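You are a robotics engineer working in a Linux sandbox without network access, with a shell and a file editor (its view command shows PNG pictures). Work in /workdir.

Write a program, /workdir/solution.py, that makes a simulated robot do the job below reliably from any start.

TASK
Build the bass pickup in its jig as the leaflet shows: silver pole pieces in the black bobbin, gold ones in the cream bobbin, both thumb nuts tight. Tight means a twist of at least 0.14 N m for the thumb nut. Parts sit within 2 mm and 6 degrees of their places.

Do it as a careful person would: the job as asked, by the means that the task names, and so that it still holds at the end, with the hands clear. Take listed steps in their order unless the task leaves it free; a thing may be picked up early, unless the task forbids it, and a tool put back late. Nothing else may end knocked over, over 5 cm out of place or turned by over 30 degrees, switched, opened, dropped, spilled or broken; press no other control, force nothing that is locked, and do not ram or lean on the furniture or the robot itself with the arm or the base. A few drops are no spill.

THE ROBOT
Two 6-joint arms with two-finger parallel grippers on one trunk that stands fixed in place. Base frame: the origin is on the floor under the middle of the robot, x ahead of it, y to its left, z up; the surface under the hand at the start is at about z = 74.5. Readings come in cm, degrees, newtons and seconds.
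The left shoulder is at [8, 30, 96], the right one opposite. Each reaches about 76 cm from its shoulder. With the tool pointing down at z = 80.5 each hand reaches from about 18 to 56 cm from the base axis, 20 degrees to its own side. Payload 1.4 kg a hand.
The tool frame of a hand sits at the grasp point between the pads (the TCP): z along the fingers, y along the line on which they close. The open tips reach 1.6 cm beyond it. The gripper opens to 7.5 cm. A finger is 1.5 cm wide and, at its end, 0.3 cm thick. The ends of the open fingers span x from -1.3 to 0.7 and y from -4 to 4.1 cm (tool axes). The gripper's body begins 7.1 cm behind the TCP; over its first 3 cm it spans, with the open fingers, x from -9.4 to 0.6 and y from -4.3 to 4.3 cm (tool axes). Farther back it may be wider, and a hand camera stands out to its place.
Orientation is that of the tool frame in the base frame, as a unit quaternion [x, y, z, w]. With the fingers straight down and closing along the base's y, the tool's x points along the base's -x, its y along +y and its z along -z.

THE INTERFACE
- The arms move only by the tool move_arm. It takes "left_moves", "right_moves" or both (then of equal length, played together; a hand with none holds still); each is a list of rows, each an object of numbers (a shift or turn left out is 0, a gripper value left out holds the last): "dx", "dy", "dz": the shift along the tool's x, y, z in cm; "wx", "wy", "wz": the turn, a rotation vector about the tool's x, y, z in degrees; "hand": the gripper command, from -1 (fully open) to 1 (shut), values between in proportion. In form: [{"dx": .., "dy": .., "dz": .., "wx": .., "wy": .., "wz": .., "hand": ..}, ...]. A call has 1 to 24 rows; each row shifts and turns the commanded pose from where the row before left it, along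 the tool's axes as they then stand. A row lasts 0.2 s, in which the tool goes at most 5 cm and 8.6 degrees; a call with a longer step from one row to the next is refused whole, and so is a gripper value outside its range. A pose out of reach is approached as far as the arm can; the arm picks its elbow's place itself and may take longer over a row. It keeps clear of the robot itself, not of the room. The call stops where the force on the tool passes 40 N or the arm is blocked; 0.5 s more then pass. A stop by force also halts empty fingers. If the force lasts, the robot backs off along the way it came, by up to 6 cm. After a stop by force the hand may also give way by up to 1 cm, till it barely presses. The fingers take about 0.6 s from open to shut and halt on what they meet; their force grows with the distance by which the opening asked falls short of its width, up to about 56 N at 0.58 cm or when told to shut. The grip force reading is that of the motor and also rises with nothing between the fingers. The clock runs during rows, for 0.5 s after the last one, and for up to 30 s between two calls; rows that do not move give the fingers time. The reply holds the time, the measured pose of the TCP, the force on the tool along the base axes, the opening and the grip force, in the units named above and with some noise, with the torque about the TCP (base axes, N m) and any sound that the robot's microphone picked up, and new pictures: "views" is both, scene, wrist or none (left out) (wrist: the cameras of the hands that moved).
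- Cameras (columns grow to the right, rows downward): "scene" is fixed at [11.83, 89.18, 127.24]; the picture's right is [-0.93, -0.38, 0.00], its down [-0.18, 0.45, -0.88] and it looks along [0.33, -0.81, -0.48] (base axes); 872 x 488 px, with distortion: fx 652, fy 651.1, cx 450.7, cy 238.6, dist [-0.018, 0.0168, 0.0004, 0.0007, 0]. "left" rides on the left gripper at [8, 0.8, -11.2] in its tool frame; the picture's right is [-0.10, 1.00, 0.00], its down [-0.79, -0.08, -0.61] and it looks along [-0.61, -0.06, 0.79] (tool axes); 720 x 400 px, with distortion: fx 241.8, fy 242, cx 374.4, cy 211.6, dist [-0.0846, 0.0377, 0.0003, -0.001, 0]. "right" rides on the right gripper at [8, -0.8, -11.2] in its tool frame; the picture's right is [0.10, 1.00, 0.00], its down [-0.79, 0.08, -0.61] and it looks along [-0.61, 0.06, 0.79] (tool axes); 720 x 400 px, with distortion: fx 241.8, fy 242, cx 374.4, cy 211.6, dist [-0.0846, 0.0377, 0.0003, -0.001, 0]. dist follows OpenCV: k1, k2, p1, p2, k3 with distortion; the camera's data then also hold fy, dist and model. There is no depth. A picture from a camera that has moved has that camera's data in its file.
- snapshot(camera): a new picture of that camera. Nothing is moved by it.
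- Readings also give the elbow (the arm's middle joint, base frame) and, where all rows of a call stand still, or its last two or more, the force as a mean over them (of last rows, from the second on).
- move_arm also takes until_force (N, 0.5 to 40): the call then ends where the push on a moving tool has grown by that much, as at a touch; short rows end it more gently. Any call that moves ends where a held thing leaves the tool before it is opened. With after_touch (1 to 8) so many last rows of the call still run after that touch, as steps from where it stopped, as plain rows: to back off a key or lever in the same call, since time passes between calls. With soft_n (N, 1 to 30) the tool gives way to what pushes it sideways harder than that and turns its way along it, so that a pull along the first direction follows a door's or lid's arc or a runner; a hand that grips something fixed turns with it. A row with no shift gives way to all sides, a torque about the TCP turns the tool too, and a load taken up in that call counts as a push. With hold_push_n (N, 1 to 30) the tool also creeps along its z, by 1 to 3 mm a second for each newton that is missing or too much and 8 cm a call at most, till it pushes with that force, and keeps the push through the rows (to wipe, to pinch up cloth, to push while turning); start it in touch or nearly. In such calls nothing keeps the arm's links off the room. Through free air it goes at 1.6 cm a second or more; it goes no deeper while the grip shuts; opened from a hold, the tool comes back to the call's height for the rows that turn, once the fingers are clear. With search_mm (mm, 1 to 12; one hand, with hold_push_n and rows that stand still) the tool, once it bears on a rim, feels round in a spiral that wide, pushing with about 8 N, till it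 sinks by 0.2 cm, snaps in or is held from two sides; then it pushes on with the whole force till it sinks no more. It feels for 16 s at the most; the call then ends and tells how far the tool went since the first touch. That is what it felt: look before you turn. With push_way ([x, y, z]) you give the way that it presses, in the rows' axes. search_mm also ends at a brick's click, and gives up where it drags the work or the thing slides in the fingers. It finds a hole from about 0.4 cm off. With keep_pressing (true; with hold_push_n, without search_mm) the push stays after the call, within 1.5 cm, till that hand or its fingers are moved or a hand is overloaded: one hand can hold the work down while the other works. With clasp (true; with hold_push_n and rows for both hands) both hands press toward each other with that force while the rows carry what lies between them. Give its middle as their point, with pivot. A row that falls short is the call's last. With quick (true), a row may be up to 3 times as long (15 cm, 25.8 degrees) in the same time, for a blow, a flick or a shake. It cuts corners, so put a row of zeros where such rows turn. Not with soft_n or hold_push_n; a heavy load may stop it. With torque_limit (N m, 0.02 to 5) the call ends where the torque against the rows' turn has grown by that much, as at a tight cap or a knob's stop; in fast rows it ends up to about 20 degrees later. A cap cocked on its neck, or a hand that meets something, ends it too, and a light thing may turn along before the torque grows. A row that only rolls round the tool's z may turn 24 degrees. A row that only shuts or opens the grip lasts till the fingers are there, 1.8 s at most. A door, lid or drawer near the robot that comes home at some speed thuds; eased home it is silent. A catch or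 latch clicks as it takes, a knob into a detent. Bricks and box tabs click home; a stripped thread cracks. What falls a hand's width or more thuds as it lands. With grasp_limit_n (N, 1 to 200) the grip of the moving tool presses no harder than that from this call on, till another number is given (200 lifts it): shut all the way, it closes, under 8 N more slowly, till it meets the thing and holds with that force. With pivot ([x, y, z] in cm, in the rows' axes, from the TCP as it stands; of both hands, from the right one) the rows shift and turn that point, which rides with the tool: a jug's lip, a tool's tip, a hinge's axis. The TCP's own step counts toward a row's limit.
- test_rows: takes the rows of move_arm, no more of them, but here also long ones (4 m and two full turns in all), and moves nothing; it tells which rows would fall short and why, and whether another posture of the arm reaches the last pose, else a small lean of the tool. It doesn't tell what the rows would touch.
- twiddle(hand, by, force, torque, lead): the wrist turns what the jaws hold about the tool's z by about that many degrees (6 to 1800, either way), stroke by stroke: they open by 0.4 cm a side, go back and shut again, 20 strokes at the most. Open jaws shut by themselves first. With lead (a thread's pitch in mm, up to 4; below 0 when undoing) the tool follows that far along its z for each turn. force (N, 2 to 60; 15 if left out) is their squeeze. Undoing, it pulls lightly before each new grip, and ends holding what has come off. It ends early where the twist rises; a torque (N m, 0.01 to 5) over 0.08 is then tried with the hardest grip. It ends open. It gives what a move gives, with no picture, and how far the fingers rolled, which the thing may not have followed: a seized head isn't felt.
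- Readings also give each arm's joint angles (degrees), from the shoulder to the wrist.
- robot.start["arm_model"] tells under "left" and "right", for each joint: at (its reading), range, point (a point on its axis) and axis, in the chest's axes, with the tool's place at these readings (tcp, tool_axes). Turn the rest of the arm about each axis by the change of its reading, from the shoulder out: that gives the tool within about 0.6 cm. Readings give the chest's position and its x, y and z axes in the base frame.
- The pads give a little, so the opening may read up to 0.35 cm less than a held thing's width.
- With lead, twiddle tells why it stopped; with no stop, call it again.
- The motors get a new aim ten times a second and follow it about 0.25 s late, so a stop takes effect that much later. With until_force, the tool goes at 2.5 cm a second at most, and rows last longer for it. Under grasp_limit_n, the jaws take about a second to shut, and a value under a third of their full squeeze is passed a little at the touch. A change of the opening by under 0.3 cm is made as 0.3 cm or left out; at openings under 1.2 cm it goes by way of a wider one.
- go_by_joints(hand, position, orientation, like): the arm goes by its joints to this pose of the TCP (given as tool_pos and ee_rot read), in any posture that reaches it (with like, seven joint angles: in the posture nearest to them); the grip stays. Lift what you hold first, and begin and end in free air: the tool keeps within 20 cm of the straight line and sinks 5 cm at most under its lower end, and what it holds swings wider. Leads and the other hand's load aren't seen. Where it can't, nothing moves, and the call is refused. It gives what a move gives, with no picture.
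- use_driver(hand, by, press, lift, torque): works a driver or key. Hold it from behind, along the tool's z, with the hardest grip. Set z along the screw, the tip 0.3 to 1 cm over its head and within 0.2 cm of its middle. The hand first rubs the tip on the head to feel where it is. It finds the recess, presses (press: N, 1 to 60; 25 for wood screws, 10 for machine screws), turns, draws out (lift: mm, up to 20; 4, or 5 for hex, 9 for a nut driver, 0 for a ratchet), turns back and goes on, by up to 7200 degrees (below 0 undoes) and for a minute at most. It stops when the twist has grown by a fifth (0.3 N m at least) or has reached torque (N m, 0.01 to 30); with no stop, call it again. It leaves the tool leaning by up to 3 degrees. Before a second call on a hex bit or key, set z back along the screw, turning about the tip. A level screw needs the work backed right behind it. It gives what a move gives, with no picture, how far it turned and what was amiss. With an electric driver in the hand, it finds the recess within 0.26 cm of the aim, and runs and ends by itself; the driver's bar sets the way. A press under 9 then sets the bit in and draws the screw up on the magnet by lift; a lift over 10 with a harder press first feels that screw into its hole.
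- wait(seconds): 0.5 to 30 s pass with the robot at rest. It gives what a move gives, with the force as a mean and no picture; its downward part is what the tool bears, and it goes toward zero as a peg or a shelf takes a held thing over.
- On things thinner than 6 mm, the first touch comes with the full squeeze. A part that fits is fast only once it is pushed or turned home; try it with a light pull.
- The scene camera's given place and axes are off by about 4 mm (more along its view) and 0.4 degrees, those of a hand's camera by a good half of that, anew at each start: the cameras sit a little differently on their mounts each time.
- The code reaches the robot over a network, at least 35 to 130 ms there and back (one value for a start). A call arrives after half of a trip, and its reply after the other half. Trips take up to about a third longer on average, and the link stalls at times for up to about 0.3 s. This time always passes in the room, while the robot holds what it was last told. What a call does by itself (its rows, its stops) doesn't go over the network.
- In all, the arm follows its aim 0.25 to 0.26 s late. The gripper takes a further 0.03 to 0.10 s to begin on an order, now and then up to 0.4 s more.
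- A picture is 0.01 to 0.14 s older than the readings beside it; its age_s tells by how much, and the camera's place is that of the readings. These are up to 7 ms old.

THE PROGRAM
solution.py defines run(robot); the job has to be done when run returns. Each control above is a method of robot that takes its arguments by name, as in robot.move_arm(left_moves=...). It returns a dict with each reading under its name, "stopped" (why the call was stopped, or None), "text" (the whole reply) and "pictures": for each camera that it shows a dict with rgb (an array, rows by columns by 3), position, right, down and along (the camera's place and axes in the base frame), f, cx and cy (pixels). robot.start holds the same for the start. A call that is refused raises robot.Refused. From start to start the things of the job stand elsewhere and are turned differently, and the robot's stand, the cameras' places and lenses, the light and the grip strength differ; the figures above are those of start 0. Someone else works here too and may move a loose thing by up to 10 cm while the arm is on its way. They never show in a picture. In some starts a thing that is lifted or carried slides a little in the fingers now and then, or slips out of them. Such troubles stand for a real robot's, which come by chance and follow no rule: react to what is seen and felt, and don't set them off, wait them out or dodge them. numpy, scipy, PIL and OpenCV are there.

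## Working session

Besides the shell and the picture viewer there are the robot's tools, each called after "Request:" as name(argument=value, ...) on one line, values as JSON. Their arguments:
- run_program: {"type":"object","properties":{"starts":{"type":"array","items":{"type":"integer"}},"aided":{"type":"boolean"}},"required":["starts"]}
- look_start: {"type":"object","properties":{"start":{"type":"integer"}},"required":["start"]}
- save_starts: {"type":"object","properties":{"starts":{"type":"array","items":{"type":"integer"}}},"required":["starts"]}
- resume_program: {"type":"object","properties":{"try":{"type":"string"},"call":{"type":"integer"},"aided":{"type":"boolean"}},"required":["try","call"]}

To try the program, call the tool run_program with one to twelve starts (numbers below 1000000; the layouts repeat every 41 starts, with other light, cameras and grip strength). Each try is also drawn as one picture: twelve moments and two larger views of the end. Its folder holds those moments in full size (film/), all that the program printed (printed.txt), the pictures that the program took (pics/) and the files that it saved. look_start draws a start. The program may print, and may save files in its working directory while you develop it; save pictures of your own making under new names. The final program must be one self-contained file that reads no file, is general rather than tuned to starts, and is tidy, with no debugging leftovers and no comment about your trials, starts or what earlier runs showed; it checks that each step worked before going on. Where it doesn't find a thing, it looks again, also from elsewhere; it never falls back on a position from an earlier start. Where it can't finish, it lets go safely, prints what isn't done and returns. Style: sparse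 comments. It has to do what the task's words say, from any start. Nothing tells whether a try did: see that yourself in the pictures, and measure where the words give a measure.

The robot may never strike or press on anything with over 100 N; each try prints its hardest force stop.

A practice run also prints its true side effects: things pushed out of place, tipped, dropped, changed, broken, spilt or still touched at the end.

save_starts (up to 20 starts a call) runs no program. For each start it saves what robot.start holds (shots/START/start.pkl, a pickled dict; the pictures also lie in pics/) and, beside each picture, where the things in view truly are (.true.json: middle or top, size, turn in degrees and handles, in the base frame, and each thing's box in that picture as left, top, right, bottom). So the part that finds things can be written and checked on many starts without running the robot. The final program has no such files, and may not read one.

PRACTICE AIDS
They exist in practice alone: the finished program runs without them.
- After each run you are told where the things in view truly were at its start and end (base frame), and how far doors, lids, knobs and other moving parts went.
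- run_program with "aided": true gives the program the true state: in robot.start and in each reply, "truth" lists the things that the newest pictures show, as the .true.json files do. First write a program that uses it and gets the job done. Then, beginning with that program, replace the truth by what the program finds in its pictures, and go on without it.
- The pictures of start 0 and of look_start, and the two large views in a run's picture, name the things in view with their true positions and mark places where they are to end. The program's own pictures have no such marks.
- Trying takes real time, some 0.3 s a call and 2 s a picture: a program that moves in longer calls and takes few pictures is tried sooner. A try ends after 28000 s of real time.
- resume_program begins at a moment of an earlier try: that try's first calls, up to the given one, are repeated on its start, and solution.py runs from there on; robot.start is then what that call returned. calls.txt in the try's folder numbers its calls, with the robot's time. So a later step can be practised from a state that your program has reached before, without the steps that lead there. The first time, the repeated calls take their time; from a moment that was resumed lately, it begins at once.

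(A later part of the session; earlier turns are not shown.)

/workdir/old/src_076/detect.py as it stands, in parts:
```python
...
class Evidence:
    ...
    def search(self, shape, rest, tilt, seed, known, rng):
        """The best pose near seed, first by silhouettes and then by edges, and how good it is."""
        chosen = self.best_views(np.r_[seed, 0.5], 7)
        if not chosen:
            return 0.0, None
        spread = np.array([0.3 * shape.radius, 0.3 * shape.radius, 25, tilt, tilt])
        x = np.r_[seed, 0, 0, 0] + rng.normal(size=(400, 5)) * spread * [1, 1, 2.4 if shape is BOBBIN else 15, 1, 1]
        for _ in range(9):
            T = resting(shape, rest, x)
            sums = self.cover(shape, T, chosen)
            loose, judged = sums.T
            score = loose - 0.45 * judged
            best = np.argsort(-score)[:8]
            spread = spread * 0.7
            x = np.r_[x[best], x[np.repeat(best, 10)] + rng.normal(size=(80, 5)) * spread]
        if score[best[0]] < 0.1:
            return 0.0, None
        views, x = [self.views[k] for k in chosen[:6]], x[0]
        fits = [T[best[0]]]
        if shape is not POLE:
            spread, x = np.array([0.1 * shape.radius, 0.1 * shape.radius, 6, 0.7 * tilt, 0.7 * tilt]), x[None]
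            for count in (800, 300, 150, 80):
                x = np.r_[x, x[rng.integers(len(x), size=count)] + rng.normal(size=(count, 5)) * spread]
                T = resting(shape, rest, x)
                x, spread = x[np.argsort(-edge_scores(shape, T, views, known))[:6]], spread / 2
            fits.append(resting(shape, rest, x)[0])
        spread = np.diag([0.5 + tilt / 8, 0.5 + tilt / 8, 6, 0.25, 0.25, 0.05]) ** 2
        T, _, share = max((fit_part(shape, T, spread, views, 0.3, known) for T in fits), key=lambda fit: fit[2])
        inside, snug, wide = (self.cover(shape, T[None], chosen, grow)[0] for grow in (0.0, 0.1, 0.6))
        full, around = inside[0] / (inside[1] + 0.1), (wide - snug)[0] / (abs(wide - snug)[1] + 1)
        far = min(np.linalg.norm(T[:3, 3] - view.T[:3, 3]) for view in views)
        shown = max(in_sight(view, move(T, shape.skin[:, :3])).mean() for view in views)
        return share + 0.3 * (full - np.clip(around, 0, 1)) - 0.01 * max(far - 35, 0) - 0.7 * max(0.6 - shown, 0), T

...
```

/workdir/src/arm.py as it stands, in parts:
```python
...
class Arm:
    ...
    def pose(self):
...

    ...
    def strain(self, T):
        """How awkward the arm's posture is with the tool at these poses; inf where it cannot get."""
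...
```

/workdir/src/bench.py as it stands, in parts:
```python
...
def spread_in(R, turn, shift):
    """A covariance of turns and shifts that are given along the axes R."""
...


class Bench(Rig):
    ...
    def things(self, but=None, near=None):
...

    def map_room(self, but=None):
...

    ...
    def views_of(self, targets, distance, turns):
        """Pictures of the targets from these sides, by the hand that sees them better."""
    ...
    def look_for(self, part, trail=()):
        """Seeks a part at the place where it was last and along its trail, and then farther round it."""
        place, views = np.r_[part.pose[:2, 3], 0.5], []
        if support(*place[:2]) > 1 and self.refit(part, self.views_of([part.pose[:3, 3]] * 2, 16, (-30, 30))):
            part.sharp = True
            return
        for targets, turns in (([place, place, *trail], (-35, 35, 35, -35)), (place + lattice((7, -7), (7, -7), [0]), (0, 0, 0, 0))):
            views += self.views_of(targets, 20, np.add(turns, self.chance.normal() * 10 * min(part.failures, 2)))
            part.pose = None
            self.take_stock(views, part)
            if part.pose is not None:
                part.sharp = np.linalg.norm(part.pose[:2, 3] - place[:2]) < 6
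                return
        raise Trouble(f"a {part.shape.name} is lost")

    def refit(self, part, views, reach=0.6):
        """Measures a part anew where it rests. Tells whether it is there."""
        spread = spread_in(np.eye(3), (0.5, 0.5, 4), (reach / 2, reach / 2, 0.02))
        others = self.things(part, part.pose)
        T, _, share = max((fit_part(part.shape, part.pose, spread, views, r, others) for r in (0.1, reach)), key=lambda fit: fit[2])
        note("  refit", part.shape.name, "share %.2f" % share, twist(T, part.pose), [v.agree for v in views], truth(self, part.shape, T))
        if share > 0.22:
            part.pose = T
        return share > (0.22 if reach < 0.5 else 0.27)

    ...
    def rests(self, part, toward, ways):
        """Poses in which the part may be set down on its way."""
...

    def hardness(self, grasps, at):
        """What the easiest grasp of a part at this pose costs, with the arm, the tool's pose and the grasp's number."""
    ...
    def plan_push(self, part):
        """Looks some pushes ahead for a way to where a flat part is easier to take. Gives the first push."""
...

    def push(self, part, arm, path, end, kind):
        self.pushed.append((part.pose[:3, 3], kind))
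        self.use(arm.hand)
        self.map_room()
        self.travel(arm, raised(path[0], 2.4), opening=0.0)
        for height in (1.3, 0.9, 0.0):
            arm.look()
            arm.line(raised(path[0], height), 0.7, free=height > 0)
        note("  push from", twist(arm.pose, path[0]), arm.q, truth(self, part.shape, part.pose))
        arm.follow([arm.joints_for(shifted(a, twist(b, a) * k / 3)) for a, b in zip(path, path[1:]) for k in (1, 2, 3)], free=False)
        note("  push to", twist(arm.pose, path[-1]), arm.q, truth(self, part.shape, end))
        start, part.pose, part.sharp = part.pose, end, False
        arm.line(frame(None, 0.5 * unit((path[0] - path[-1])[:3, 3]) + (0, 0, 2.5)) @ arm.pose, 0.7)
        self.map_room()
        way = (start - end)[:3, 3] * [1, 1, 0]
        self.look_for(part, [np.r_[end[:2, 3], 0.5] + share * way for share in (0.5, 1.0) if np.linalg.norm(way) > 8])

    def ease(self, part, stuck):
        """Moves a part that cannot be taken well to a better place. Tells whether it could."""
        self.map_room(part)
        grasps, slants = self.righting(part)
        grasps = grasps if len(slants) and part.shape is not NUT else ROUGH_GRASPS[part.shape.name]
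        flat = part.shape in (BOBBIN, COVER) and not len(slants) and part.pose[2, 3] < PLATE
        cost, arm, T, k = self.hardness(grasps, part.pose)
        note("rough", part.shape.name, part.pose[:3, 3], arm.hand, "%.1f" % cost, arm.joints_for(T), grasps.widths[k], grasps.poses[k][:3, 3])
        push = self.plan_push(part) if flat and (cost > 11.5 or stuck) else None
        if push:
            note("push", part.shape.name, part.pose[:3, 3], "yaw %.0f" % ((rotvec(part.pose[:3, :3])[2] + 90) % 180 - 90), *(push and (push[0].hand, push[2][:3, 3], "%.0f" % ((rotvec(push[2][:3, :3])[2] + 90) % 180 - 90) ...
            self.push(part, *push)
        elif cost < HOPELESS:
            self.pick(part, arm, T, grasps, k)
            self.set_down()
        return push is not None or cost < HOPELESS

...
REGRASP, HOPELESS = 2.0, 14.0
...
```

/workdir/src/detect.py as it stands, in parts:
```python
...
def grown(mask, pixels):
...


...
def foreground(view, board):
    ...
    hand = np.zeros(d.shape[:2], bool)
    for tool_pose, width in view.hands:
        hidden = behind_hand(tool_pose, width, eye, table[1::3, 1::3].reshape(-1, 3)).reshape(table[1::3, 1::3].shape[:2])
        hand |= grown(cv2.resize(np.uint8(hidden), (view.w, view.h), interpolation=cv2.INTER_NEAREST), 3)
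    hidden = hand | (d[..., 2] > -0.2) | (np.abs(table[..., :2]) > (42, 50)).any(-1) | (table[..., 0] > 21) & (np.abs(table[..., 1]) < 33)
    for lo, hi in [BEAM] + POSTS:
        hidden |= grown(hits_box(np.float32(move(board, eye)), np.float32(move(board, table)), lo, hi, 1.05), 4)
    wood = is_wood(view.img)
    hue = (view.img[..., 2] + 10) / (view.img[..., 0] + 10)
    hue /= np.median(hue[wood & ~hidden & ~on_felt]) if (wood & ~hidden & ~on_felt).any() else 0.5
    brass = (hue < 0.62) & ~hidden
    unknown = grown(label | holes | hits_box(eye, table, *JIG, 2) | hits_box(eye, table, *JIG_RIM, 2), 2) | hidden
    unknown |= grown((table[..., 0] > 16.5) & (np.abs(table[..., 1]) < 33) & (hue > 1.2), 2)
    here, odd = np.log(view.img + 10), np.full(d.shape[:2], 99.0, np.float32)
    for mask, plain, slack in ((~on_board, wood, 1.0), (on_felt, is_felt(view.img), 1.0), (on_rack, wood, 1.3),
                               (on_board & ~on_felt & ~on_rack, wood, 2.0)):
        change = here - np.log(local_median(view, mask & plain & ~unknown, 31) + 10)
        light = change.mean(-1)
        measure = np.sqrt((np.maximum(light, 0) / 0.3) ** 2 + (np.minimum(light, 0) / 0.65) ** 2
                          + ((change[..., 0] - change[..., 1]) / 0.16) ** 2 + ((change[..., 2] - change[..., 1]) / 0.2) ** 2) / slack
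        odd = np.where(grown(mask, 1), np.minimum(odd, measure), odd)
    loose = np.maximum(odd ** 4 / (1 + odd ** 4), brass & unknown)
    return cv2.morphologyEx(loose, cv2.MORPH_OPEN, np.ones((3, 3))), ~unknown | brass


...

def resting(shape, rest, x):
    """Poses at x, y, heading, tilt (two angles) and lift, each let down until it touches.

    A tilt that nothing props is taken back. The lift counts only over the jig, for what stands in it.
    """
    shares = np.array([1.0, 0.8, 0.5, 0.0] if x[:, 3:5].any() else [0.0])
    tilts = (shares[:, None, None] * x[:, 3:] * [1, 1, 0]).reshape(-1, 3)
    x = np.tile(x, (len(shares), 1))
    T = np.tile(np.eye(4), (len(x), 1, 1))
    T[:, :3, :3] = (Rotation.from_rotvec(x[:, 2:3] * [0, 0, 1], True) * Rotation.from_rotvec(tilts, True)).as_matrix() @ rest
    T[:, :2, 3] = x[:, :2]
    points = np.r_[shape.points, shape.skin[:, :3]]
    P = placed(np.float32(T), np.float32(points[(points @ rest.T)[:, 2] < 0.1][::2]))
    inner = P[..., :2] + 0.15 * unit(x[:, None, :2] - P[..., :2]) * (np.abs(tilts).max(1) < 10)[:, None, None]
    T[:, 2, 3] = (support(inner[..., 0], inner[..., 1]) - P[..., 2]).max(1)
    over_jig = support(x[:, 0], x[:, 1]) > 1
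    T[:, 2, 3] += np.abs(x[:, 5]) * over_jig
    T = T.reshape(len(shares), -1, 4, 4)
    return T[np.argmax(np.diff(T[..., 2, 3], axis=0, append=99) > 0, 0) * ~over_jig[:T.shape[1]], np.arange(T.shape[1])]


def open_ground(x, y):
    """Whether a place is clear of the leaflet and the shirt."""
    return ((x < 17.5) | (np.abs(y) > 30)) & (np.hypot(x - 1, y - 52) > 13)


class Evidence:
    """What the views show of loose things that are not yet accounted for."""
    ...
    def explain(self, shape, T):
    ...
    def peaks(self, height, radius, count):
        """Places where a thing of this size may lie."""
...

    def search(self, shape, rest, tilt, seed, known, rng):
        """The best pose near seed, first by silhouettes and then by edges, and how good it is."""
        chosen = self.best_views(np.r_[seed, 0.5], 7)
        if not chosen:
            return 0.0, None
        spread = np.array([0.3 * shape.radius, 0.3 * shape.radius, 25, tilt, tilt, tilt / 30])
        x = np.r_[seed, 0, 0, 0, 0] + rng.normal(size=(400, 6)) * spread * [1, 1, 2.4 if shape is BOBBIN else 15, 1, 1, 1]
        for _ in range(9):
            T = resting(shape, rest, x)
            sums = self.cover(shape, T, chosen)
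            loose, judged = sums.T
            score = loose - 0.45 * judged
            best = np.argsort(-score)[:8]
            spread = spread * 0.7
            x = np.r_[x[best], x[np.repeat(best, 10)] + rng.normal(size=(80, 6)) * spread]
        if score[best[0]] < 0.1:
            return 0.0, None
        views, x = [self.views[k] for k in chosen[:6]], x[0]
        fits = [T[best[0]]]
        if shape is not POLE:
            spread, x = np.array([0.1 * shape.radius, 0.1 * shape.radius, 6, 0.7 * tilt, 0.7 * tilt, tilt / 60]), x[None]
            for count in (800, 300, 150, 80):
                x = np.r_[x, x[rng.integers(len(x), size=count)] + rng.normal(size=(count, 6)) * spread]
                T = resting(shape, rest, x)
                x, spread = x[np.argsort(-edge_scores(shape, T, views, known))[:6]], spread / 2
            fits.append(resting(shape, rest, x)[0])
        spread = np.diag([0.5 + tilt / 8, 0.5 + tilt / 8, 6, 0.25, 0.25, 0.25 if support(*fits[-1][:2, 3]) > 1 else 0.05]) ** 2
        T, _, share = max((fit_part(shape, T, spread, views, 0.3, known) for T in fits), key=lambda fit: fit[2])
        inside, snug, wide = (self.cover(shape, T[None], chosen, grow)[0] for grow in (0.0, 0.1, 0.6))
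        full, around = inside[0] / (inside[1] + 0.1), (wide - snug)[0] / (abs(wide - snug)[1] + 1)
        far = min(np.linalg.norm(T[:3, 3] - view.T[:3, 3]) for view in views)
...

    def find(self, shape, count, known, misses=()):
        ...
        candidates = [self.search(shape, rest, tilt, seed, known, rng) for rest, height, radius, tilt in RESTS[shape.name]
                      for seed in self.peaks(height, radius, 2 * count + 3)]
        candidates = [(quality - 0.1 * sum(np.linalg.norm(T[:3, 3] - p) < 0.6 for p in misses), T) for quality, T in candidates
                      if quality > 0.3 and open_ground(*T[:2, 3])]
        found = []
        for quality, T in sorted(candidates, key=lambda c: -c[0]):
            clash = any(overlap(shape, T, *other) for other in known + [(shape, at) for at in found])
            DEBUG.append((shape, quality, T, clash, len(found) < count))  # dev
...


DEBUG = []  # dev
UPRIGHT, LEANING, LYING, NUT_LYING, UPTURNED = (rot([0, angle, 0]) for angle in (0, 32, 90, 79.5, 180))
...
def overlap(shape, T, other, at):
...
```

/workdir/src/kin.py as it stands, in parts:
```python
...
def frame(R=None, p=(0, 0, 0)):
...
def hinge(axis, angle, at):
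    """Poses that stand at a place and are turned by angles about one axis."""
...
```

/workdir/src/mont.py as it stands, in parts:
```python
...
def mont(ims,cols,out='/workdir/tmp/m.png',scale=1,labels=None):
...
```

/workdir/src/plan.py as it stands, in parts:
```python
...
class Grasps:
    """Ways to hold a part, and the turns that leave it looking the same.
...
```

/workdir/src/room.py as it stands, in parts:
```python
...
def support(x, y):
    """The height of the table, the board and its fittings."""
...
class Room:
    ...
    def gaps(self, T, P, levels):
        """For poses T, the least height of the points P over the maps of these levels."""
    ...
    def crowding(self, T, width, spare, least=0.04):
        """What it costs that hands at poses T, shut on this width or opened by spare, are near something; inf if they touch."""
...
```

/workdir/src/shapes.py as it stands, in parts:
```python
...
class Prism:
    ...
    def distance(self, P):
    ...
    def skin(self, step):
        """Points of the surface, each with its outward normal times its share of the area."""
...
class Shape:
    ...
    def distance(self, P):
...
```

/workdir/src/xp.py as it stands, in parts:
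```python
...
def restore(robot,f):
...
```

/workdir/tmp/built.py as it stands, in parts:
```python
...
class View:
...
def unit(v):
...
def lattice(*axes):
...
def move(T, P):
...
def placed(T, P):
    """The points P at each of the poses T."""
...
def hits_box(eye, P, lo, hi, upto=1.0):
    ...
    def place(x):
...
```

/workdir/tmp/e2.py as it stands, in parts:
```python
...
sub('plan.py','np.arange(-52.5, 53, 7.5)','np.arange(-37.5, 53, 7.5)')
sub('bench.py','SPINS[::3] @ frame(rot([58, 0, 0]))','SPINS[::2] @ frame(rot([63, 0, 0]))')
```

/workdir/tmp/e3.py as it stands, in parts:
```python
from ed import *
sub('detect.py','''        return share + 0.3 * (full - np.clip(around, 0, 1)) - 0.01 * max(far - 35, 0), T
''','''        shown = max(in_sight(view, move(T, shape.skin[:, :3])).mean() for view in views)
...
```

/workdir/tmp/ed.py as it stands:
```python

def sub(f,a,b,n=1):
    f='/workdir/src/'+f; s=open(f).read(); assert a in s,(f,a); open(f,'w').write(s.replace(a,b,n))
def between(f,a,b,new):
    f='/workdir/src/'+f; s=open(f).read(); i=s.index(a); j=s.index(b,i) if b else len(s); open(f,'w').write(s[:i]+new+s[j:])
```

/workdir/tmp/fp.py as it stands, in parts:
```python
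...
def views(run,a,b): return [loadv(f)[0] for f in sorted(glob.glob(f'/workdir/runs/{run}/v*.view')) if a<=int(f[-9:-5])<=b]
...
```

View /workdir/tmp/m.png

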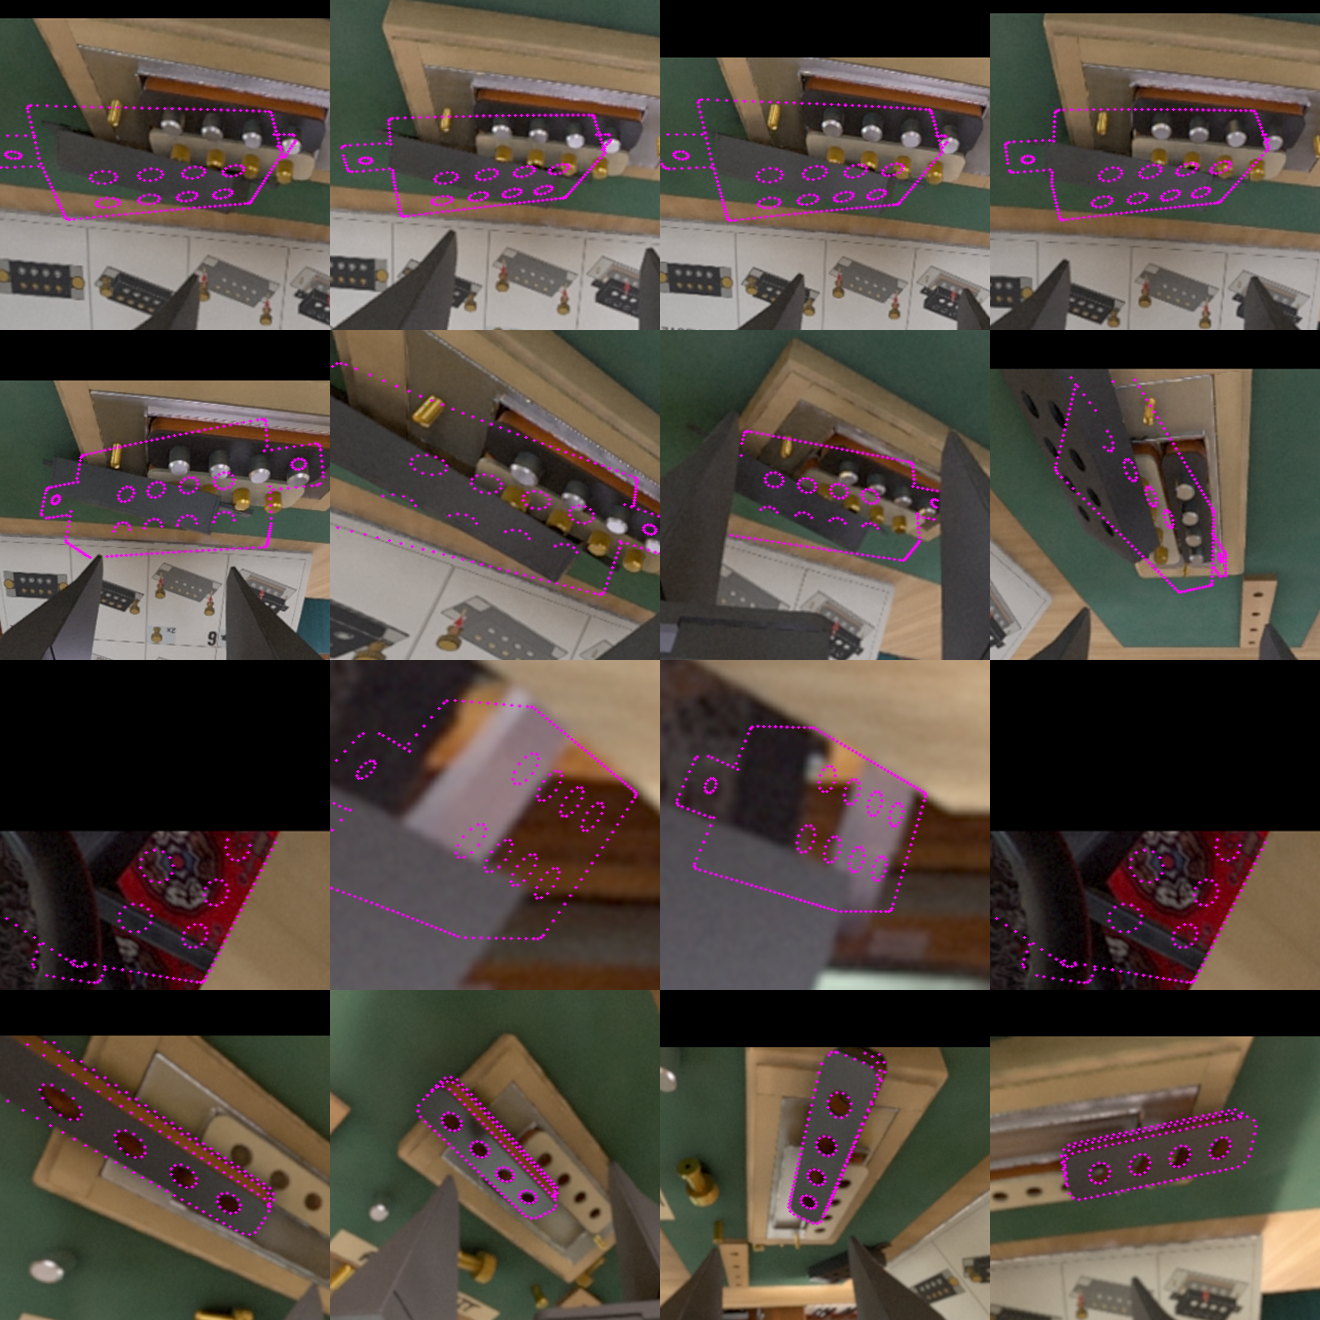

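```bash
cd /workdir/tmp; cat > e1.py <<'E'
from ed import *
sub('detect.py','np.abs(x[:, 5]) * over_jig','x[:, 5] * over_jig')
sub('detect.py','''"""Whether a place is clear of the leaflet and the shirt."""
    return ((x < 17.5) | (np.abs(y) > 30)) & (np.hypot(x - 1, y - 52) > 13)''','''"""Whether a place is on the table and clear of the leaflet and the shirt."""
    return (x > -37) & ((x < 17.5) | (np.abs(y) > 30)) & (np.hypot(x - 1, y - 52) > 13)''')
E
python e1.py; cat > f308b.py <<'E'
from fp import *
import time
run,st,a,b,shape=('076_start308','s10',719,738,COVER)
j=restore(None,f'/workdir/runs/{run}/{st}.state'); V=views(run,a,b); e=Evidence(V,j.board); DEBUG.clear()
for v in V: print([(t['centre'],t['tilt'],t['yaw']) for t in v.truth if 'cover' in t['name']])
part=[p for p in j.parts if p.shape is shape and not p.fitted][0]; part.pose=None
for th in j.things(): e.explain(*th)
print(e.peaks(3,3,5))
ims=[]
for v,m in zip(V,e.maps):
    im=v.rgb[...,::-1].copy()//2; im[...,2]+=np.uint8(127*(m[...,0]/(m[...,1]+1e-3)).clip(0,1)); im[...,0]+=np.uint8(100*(m[...,1]==0)); ims.append(cv2.resize(im,(440,244)))
mont(ims,3)
rng=np.random.default_rng(0)
for s in [*e.peaks(3,3,2),(3.5,-4.5),(3.5,-4.5)]:
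    q,T=e.search(COVER,UPRIGHT,25,np.array(s),j.things(),rng); print(s,q,T is not None and (T[:3,3],T[:3,2]))
E
python f308b.py
```

```text
[([58.1, -4.4, 78.8], 41, -87.0)]
[([58.1, -4.4, 78.8], 41, -87.0)]
[([58.1, -4.4, 78.8], 41, -87.0)]
[([58.1, -4.4, 78.8], 41, -87.0)]
[([58.1, -4.4, 78.8], 41, -87.0)]
[([58.1, -4.4, 78.8], 41, -87.0)]
[([58.1, -4.4, 78.8], 41, -87.0)]
[([58.1, -4.4, 78.8], 41, -87.0)]
[([58.0, -4.9, 78.6], 30, -85.0)]
[([58.0, -4.9, 78.6], 30, -85.0)]
[[  5.25  -1.5 ]
 [ -3.    36.  ]
 [-34.5   37.5 ]
 [  6.   -24.  ]
 [ -6.75   8.25]]
[ 5.25 -1.5 ] 0.16104537887158243 (array([ 2.09, -3.18,  6.89]), array([ 0.05, -1.  ,  0.04]))
[-3. 36.] 0.17896810526779944 (array([-2.56, 45.46,  0.09]), array([0.05, 0.02, 1.  ]))
(3.5, -4.5) 0.1375937714680532 (array([ 4.21, -2.54,  6.48]), array([ 0.17, -0.7 ,  0.69]))
(3.5, -4.5) 0.16967968100165415 (array([ 2.61, -3.56,  0.6 ]), array([ 0.25, -0.2 ,  0.95]))
```

View /workdir/tmp/m.png

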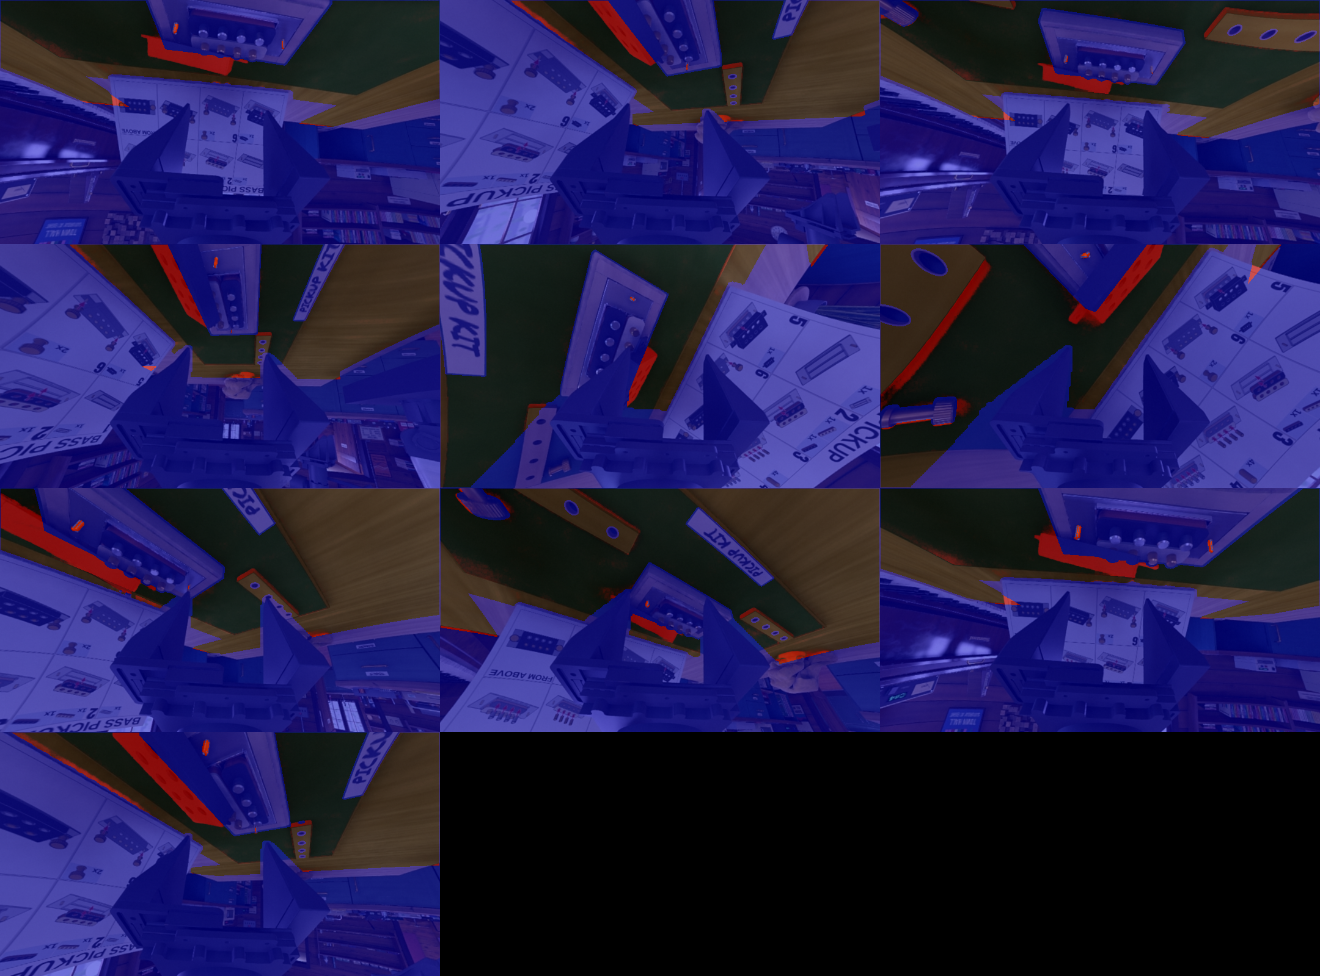

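```bash
cd /workdir/tmp; cp ../old/src_076/detect.py ../src/detect.py; cat > e1.py <<'E'
from ed import *
sub('detect.py','''"""Whether a place is clear of the leaflet and the shirt."""
    return ((x < 17.5) | (np.abs(y) > 30)) & (np.hypot(x - 1, y - 52) > 13)''','''"""Whether a place is on the table and clear of the leaflet and the shirt."""
    return (x > -37) & ((x < 17.5) | (np.abs(y) > 30)) & (np.hypot(x - 1, y - 52) > 13)''')
sub('detect.py','''    hue = (view.img[..., 2] + 10) / (view.img[..., 0] + 10)
    hue /= np.median(hue[wood & ~hidden & ~on_felt]) if (wood & ~hidden & ~on_felt).any() else 0.5
    brass = (hue < 0.62) & ~hidden
    unknown = grown(label | holes | hits_box(eye, table, *JIG, 2) | hits_box(eye, table, *JIG_RIM, 2), 2) | hidden
''','''    bare, on_jig = wood & ~hidden & ~on_felt, grown(hits_box(eye, table, *JIG, 2) | hits_box(eye, table, *JIG_RIM, 2), 2)
    tint = (view.img + 10) / (np.median(view.img[bare], 0) + 10 if bare.any() else [180, 135, 90])
    hue = tint[..., 2] / tint[..., 0]
    striking = ((hue < 0.62) | on_jig & (hue > 1.5) & (tint[..., 0] < 0.6) & (tint[..., 1] < 1.45 * tint[..., 0])) & ~hidden
    unknown = grown(label | holes, 2) | on_jig | hidden
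''')
sub('detect.py','brass & unknown','striking & unknown')
sub('detect.py','~unknown | brass','~unknown | striking')
E
python e1.py; python f308b.py | tail -4
```

```text
[ 5.25 -1.5 ] 0.1182685852113736 (array([ 2.2 , -3.14,  8.38]), array([ 0.59,  0.8 , -0.14]))
[-3. 36.] 0.12918653396543583 (array([ 2.41, 44.33,  0.11]), array([ 0.02, -0.02,  1.  ]))
(3.5, -4.5) 0.09746995264762796 (array([ 2.6 , -3.66,  8.06]), array([ 0.52,  0.85, -0.09]))
(3.5, -4.5) 0.11481062440330621 (array([ 3.6 , -1.89,  7.83]), array([ 0.56,  0.79, -0.24]))
```

View /workdir/tmp/m.png

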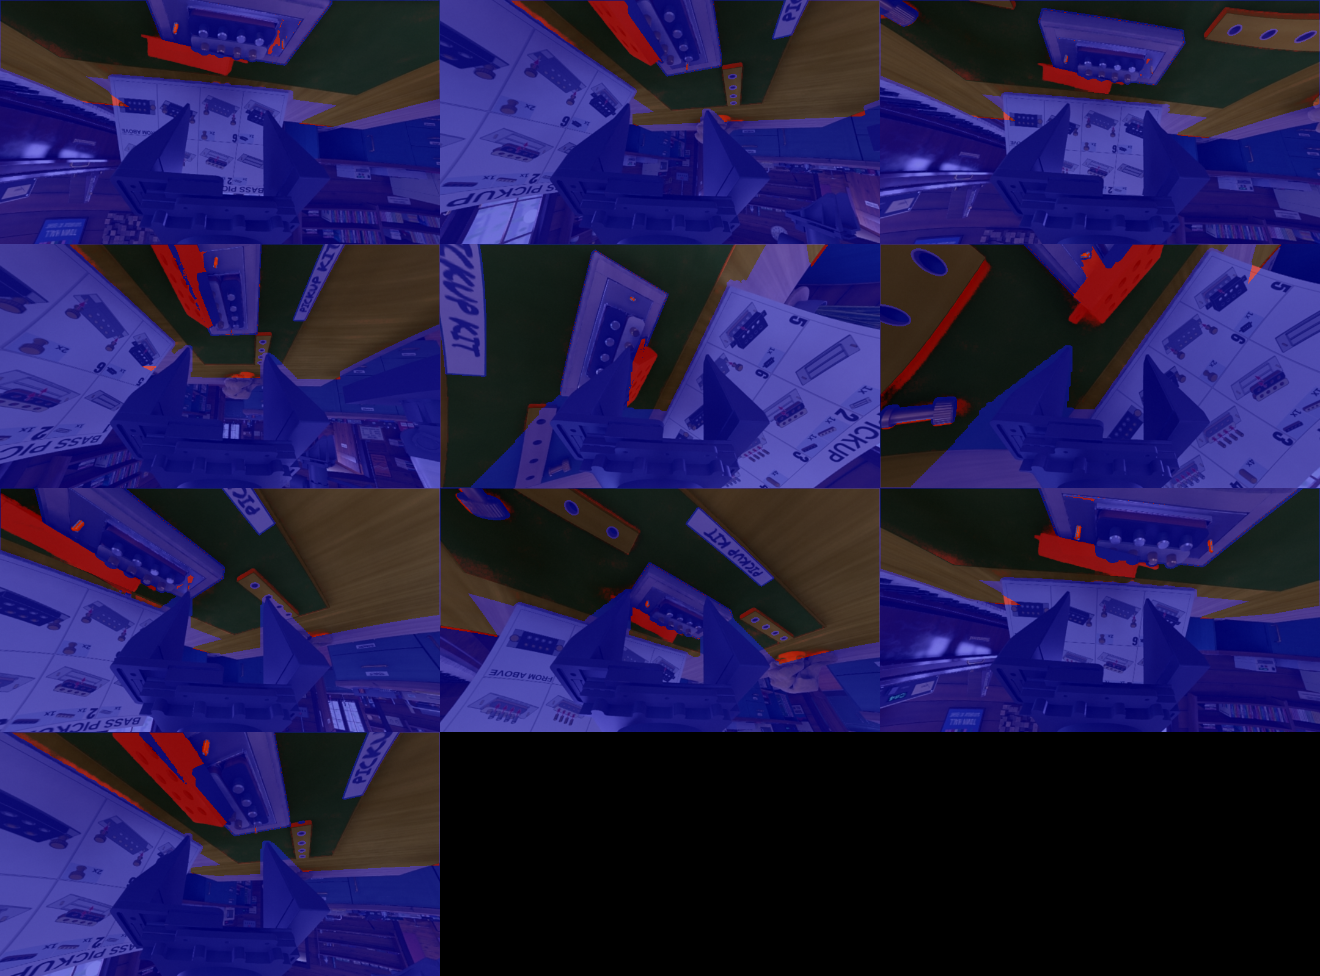

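```bash
cd /workdir/tmp; cat > e1.py <<'E'
from ed import *
between('detect.py','def resting(','def open_ground','''def sprawling(shape, rest, x):
    """Poses at x, y, z, heading and tilt (two angles)."""
    T = hinge(2, x[:, 3], x[:, :3])
    T[:, :3, :3] = T[:, :3, :3] @ Rotation.from_rotvec(np.c_[x[:, 4:], 0 * x[:, 0]], True).as_matrix() @ rest
    return T


def resting(shape, rest, x):
    """The same poses, each let down until it touches; a tilt that nothing props is taken back."""
    shares = (1.0, 0.8, 0.5, 0.0) if x[:, 4:].any() else [0.0]
    x = np.concatenate([x * [1, 1, 1, 1, share, share] for share in shares])
    T, points = sprawling(shape, rest, x), np.r_[shape.points, shape.skin[:, :3]]
    P = placed(np.float32(T), np.float32(points[(points @ rest.T)[:, 2] < 0.1][::2]))
    inner = P[..., :2] + 0.15 * unit(x[:, None, :2] - P[..., :2]) * (np.abs(x[:, 4:]).max(1) < 10)[:, None, None]
    T[:, 2, 3] += (support(inner[..., 0], inner[..., 1]) - P[..., 2]).max(1)
    T = T.reshape(len(shares), -1, 4, 4)
    return T[np.argmax(np.diff(T[..., 2, 3], axis=0, append=99) > 0, 0), np.arange(T.shape[1])]


''')
sub('detect.py','def search(self, shape, rest, tilt, seed, known, rng):','def search(self, shape, rest, tilt, seed, known, rng, poses=resting):')
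sub('detect.py','0.3 * shape.radius, 25, tilt, tilt])','0.3 * shape.radius, 0.7, 25, tilt, tilt])')
sub('detect.py','np.r_[seed, 0, 0, 0] + rng.normal(size=(400, 5)) * spread * [1, 1, 2.4 if shape is BOBBIN else 15, 1, 1]','np.r_[seed, PLATE + 1, 0, 0, 0] + rng.normal(size=(400, 6)) * spread * [1, 1, 1, 2.4 if shape is BOBBIN else 15, 1, 1]')
sub('detect.py','size=(80, 5)','size=(80, 6)')
sub('detect.py','0.1 * shape.radius, 6, 0.7 * tilt, 0.7 * tilt])','0.1 * shape.radius, 0.4, 6, 0.7 * tilt, 0.7 * tilt])')
sub('detect.py','size=(count, 5)','size=(count, 6)')
sub('detect.py','T = resting(shape, rest, x)','T = poses(shape, rest, x)',2)
sub('detect.py','fits.append(resting(','fits.append(poses(')
sub('detect.py','6, 0.25, 0.25, 0.05]) ** 2','6, 0.25, 0.25, 0.05 if poses is resting else 0.25]) ** 2')
E
python e1.py; cat > f308b.py <<'E'
from fp import *
import time
for run,st,a,b,shape in (('076_start308','s10',719,729,COVER),('076_start308','s10',740,840,COVER),('076_start314','s01',205,211,BOBBIN)):
  j=restore(None,f'/workdir/runs/{run}/{st}.state'); V=views(run,a,b); e=Evidence(V,j.board); DEBUG.clear()
  part=[p for p in j.parts if p.shape is shape and not p.fitted][0]; part.pose=None
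  for th in j.things(): e.explain(*th)
  rng=np.random.default_rng(0); print(run,a)
  for s in lattice((-3,3),(-5,0,5)):
    t=time.time(); q,T=e.search(shape,UPRIGHT,20,np.array(s),j.things(),rng,sprawling); print(s,'%.2f'%q,T is not None and (T[:3,3],T[:3,2]),'%.1fs'%(time.time()-t))
E
python f308b.py; grep -n "def hinge" -A12 ../src/kin.py
```

```text
076_start308 719
[-3 -5] 0.17 (array([ 0.91, -3.06,  2.09]), array([-0.05, -0.21,  0.98])) 0.4s
[-3  0] 0.32 (array([ 3.76, -3.95,  1.2 ]), array([-0.6 , -0.24,  0.77])) 0.7s
[-3  5] 0.20 (array([ 1.19, -1.02,  2.06]), array([ 0.11, -0.18,  0.98])) 0.7s
[ 3 -5] 0.19 (array([ 2.63, -3.38,  0.84]), array([ 0.44, -0.13,  0.89])) 0.6s
[3 0] 0.09 (array([ 2.99, -3.53,  0.23]), array([0.17, 0.05, 0.98])) 0.8s
[3 5] 0.34 (array([ 2.03, -2.94,  3.  ]), array([-0.22, -0.29,  0.93])) 0.7s
076_start308 740
[-3 -5] 0.61 (array([ 3.47, -4.91,  3.21]), array([ 0.46, -0.17,  0.87])) 0.9s
[-3  0] 0.40 (array([ 3.86, -4.5 ,  1.42]), array([-0.2 , -0.16,  0.97])) 1.0s
[-3  5] 0.23 (array([ 0.86, -2.01,  1.72]), array([ 0.58, -0.09,  0.81])) 0.9s
[ 3 -5] 0.74 (array([ 3.46, -4.9 ,  3.18]), array([ 0.46, -0.17,  0.87])) 1.0s
[3 0] 0.73 (array([ 3.45, -4.9 ,  3.19]), array([ 0.46, -0.18,  0.87])) 0.9s
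[3 5] 0.43 (array([ 3.52, -4.8 ,  2.42]), array([ 0.21, -0.2 ,  0.96])) 0.9s
076_start314 205
[-3 -5] 0.36 (array([-0.07, -6.98,  0.89]), array([-0.26, -0.01,  0.97])) 0.3s
[-3  0] 0.61 (array([-0.58,  5.22,  3.7 ]), array([-0.41,  0.12,  0.91])) 0.4s
[-3  5] 0.61 (array([-0.55,  5.23,  3.76]), array([-0.54,  0.11,  0.83])) 0.4s
[ 3 -5] 0.45 (array([ 1.41, -5.87,  1.51]), array([ 0.33, -0.11,  0.94])) 0.4s
[3 0] 0.60 (array([-0.59,  5.21,  3.7 ]), array([-0.4 ,  0.11,  0.91])) 0.4s
[3 5] 0.60 (array([-0.55,  5.23,  3.76]), array([-0.53,  0.11,  0.84])) 0.4s
63:def hinge(axis, angle, at):
64-    """Poses that stand at a place and are turned by angles about one axis."""
65-    T, i, j = np.zeros(np.shape(angle) + (4, 4)), (axis + 1) % 3, (axis + 2) % 3
66-    T[..., axis, axis] = T[..., 3, 3] = 1
67-    T[..., i, i] = T[..., j, j] = np.cos(np.radians(angle))
68-    T[..., j, i] = np.sin(np.radians(angle))
69-    T[..., i, j], T[..., :3, 3] = -T[..., j, i], at
70-    return T
71-
72-
73-def forward(hand, q, links=False):
74-    """The tool's pose at joint angles q."""
75-    angles, T, chain = np.subtract(q, [0, 0, 90, 90, 0, 0]), np.eye(4), []
```

```bash
cd /workdir/tmp; cat > e1.py <<'E'
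from ed import *
sub('detect.py','''    """Poses at x, y, z, heading and tilt (two angles)."""
    T = hinge(2, x[:, 3], x[:, :3])
''','''    """Poses at x, y, z, heading and tilt (two angles), with the middle kept off the ground."""
    T = hinge(2, x[:, 3], np.c_[x[:, :2], np.maximum(x[:, 2], np.maximum(support(x[:, 0], x[:, 1]), 0.7) + 0.6)])
''')
E
python e1.py; python f308b.py
```

```text
076_start308 719
[-3 -5] 0.32 (array([ 2.13, -3.2 ,  2.99]), array([-0.26, -0.34,  0.9 ])) 0.5s
[-3  0] 0.40 (array([ 2.29, -3.33,  2.89]), array([-0.16, -0.36,  0.92])) 0.7s
[-3  5] 0.25 (array([-0.13, -1.42,  2.98]), array([ 0.54, -0.16,  0.83])) 0.7s
[ 3 -5] 0.37 (array([ 1.54, -3.26,  2.97]), array([-0.57, -0.35,  0.74])) 0.6s
[3 0] 0.39 (array([ 2.58, -3.7 ,  2.81]), array([-0.16, -0.41,  0.9 ])) 0.9s
[3 5] 0.32 (array([ 1.95, -2.54,  3.68]), array([-0.22, -0.15,  0.96])) 0.8s
076_start308 740
[-3 -5] 0.35 (array([ 3.81, -4.79,  2.99]), array([ 0.47, -0.18,  0.87])) 0.9s
[-3  0] 0.61 (array([ 3.48, -4.87,  3.2 ]), array([ 0.46, -0.17,  0.87])) 0.9s
[-3  5] 0.43 (array([ 3.19, -3.45,  3.09]), array([ 0.42, -0.1 ,  0.9 ])) 0.9s
[ 3 -5] 0.74 (array([ 3.46, -4.9 ,  3.19]), array([ 0.46, -0.17,  0.87])) 0.9s
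[3 0] 0.73 (array([ 3.45, -4.9 ,  3.19]), array([ 0.46, -0.18,  0.87])) 0.9s
[3 5] 0.77 (array([ 3.45, -4.91,  3.18]), array([ 0.46, -0.17,  0.87])) 0.9s
076_start314 205
[-3 -5] 0.15 (array([-1.05, -2.8 ,  2.99]), array([ 0.04, -0.65,  0.76])) 0.4s
[-3  0] 0.54 (array([-0.64,  5.19,  3.59]), array([-0.26,  0.12,  0.96])) 0.5s
[-3  5] 0.60 (array([-0.55,  5.23,  3.76]), array([-0.53,  0.11,  0.84])) 0.5s
[ 3 -5] 0.46 (array([ 1.23, -4.52,  2.99]), array([ 0.2 , -0.32,  0.93])) 0.4s
[3 0] 0.60 (array([-0.55,  5.23,  3.76]), array([-0.53,  0.11,  0.84])) 0.5s
[3 5] 0.61 (array([-0.57,  5.22,  3.7 ]), array([-0.41,  0.12,  0.9 ])) 0.4s
```

```bash
cd /workdir/tmp; cat > e1.py <<'E'
from ed import *
sub('detect.py','''                      for seed in self.peaks(height, radius, 2 * count + 3)]
''','''                      for seed in self.peaks(height, radius, 2 * count + 3)]
        if shape in (COVER, BOBBIN) and not any(quality > 0.6 and T[2, 3] < PLATE for quality, T in candidates):
            on_jig = (self.search(shape, rest, 20, seed, known, rng, sprawling) for rest in (UPRIGHT, UPTURNED) for seed in lattice((-3, 3), (-5, 0, 5)))
            candidates += [(quality, T) for quality, T in on_jig if quality > 0.55 and T[2, 3] > 1]
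''')
sub('detect.py','''clash = any(overlap(shape, T, *other) for other in known + [(shape, at) for at in found])''','''clash = (shape is not COVER or quality < 0.55) and any(overlap(shape, T, *other) for other in known + [(shape, at) for at in found])''')
sub('bench.py','''self.refit(part, self.views_of([part.pose[:3, 3]] * 2, 16, (-30, 30))):''','''self.refit(part, self.views_of([part.pose[:3, 3]] * 2, 16, (-30, 30)), play=5):''')
sub('bench.py','''    def refit(self, part, views, reach=0.6):
        """Measures a part anew where it rests. Tells whether it is there."""
        spread = spread_in(np.eye(3), (0.5, 0.5, 4), (reach / 2, reach / 2, 0.02))''','''    def refit(self, part, views, reach=0.6, play=1):
        """Measures a part anew where it rests, with some play in tilt and height. Tells whether it is there."""
        spread = spread_in(np.eye(3), (0.5 * play, 0.5 * play, 4), (reach / 2, reach / 2, 0.02 * play))''')
E
python e1.py; python f308.py; cat > p325b.py <<'E'
import sys; sys.path.insert(0,'/workdir/src')
from xp import *
j=restore(None,'/workdir/runs/076_start325/s09.state')
p=[p for p in j.parts if p.shape is POLE and not p.fitted][0]
j.map_room(p)
def eg(length,pads):
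    for way in (1,-1):
      for x,z in pads:
        R=rot([90*way,0,0]); yield frame(R,-R@[x,0,z]),length,0.5+abs(x)+3*(z-1.35),np.zeros(3)
for pads in ([(-.7,1.35)],[(-.7,1.6)],[(-.5,1.75)],[(-.8,1.35)],[(-.7,1.7)]):
    g=Grasps([*eg(2.2,pads)],GRASPS['pole'].alike)
    print(pads,'%.1f'%j.hardness(g,p.pose)[0],[ '%.1f'%j.hardness(g,frame(rot([0,0,a])@rot([90,0,0]),(-4.41-.47-gap-1.1*abs(math.sin(math.radians(a))),3,.47)))[0] for gap in (0,.15,.3) for a in (0,15,30,60)])
g=ROUGH_GRASPS['pole'];print([ '%.1f'%j.hardness(g,frame(rot([0,0,a])@rot([90,0,0]),(-4.41-.47-gap-1.1*abs(math.sin(math.radians(a))),3,.47)))[0] for gap in (0,.15,.3) for a in (0,15,30,60)])
E
python p325b.py
```

```text
076_start308 10 19s [(array([ 3.6, -4.4,  3.4]), 41)] 
   0.40 [-0.05 -0.02  3.29] tilt 1 True 
   0.32 [-0.05 -1.94  3.29] tilt 2 True
076_start308 7 17s [(array([ 3.5, -4.9,  3.2]), 30)] 
   0.32 [0.93 0.17 3.33] tilt 0 True
076_start308 47 20s [(array([ 3.5, -4.9,  3.2]), 30)] 
   0.77 [ 3.45 -4.91  3.18] tilt 30 False 
   0.74 [ 3.46 -4.9   3.19] tilt 29 False 
   0.61 [ 3.47 -4.92  3.21] tilt 29 False 
   0.31 [ 3.39 -3.97  3.37] tilt 180 True
076_start314 7 15s [(array([1.2, 0. , 2.9]), 0)] 
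   0.64 [-0.56  5.22  3.76] tilt 145 False 
   0.64 [-0.56  5.22  3.75] tilt 34 True 
   0.64 [-0.56  5.22  3.76] tilt 34 True 
   0.63 [-0.56  5.22  3.74] tilt 34 True
[(-0.7, 1.35)] 14.0 ['14.0', '14.0', '14.0', '14.0', '14.0', '14.0', '14.0', '14.0', '14.0', '14.0', '14.0', '14.0']
[(-0.7, 1.6)] 14.0 ['14.0', '14.0', '14.0', '14.0', '14.0', '14.0', '14.0', '14.0', '14.0', '14.0', '14.0', '14.0']
[(-0.5, 1.75)] 3.8 ['14.0', '14.0', '14.0', '14.0', '3.7', '14.0', '14.0', '14.0', '3.3', '3.6', '14.0', '14.0']
[(-0.8, 1.35)] 14.0 ['14.0', '14.0', '14.0', '14.0', '14.0', '14.0', '14.0', '14.0', '14.0', '14.0', '14.0', '14.0']
[(-0.7, 1.7)] 14.0 ['14.0', '14.0', '14.0', '14.0', '3.6', '14.0', '14.0', '14.0', '3.6', '3.6', '14.0', '14.0']
['14.0', '14.0', '14.0', '0.5', '14.0', '14.0', '5.6', '0.4', '14.0', '14.0', '3.5', '0.4']
```

```bash
cd /workdir/tmp; cat > e1.py <<'E'
from ed import *
sub('bench.py','''    def push(self, part, arm, path, end, kind):''','''    def plan_nudge(self, part):
        """A stroke of the shut fingers that sweeps a round part out of a tight place."""
        shape, at, options = part.shape, part.pose, []
        yaw, lean, lane = lattice(range(-90, 91, 15), (10, 25, 40, 48), np.arange(-0.9, 1, 0.15)).T
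        level, lead = move(at, shape.points)[:, 2].min(), shape.radius + 1.2
        for heading, length in lattice(range(0, 360, 30), (4, 7, 12)):
            way, steps = hinge(2, heading, (*at[:2, 3], level + 0.15)), np.arange(length + 1) - lead
            poses = hinge(2, 0 * steps, np.outer(np.maximum(steps + shape.radius, 0), way[:3, 0])) @ at
            if self.room.gaps(poses, shape.points / 2, [0])[0].min() < 0 or support(*poses[-1, :2, 3]) < level - 1:
                continue
            fingers = hinge(2, yaw - heading, np.outer(lane, [0, 1, 0])) @ hinge(1, -lean, 0) @ frame(DOWN) @ frame(None, -FINGER_CORNER)
            T = way @ hinge(2, 0 * steps, np.outer(steps, [1, 0, 0])) @ fingers[:, None]
            bite = -shape.distance(placed((inv(at) @ T[:, :5]).reshape(-1, 4, 4), TIP_POINTS)).min(-1).reshape(len(T), -1)
            T, bite = (x[(bite[:, 0] < -0.4) & (bite.max(1) > 0.1)] for x in (T, bite.max(1)))
            cost = self.room.crowding(T, 0.0, 0.0).max(1) - 10 * np.minimum(bite, 0.35) + 0.1 * length + self.chance.random()
            if np.isfinite(cost).any():
                cost += self.hardness(ROUGH_GRASPS[shape.name], poses[-1])[0]
                for arm in self.arms.values():
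                    total = cost + arm.strain(T[:, [0, -1]]).max(1)
                    options += [(total.min(), (arm, T[total.argmin()], poses[-1], np.r_[way[:2, 0], 0]))] * int(total.min() < np.inf)
        return min(options, key=lambda option: option[0])[1] if options else None

    def push(self, part, arm, path, end, kind):''')
sub('bench.py','''        push = self.plan_push(part) if flat and (cost > 11.5 or stuck) else None
''','''        push = self.plan_push(part) if flat and (cost > 11.5 or stuck) else None
        if part.shape in (POLE, NUT) and cost >= HOPELESS:
            push = self.plan_nudge(part)
''')
E
python e1.py; cat > p325b.py <<'E'
import sys; sys.path.insert(0,'/workdir/src')
from xp import *
j=restore(None,'/workdir/runs/076_start325/s09.state')
p=[p for p in j.parts if p.shape is POLE and not p.fitted][0]
j.map_room(p)
for at in [p.pose]+[frame(rot([0,0,a])@rot([90,0,0]),P) for a,P in ((0,(-4.88,0,.47)),(0,(4.88,2,.47)),(90,(0,9,.47)),(90,(2,-9,.47)),(0,(-13.97,3,-.43)),(0,(-7.97,20,.47)))]:
    p.pose=at; t=time.time(); r=j.plan_nudge(p)
    print(at[:3,3],'%.1f'%j.hardness(ROUGH_GRASPS['pole'],at)[0],r and (r[0].hand,r[1][0][:3,2],move(r[1][0],FINGER_CORNER),move(r[1][-1],FINGER_CORNER),r[2][:3,3]),'%.1fs'%(time.time()-t))
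E
python p325b.py
```

```text
[-5.32  6.14  0.46] 14.0 ('left', array([ 0.  , -0.64, -0.77]), array([-5.47,  3.75,  0.15]), array([-5.47,  7.75,  0.15]), array([-5.32,  8.94,  0.46])) 2.9s
[-4.88  0.    0.47] 14.0 ('left', array([ 0.17, -0.62, -0.77]), array([-5.48, -2.39,  0.17]), array([-5.48,  9.61,  0.17]), array([-4.88, 10.8 ,  0.47])) 2.8s
[4.88 2.   0.47] 14.0 None 2.7s
[0.   9.   0.47] 6.8 ('left', array([ 0.62, -0.17, -0.77]), array([2.39, 9.6 , 0.17]), array([-9.61,  9.6 ,  0.17]), array([-10.8 ,   9.  ,   0.47])) 2.2s
[ 2.   -9.    0.47] 4.9 ('right', array([ 0.45,  0.45, -0.77]), array([-0.39, -9.6 ,  0.17]), array([ 6.61, -9.6 ,  0.17]), array([ 7.8 , -9.  ,  0.47])) 1.5s
[-13.97   3.    -0.43] 2.5 ('left', array([ 0.  , -0.42, -0.91]), array([-14.27,   0.61,  -0.73]), array([-14.27,   4.61,  -0.73]), array([-13.97,   5.8 ,  -0.43])) 3.2s
[-7.97 20.    0.47] 2.2 ('left', array([ 0.  , -0.17, -0.98]), array([-8.27, 17.61,  0.17]), array([-8.27, 29.61,  0.17]), array([-7.97, 30.8 ,  0.47])) 3.2s
```

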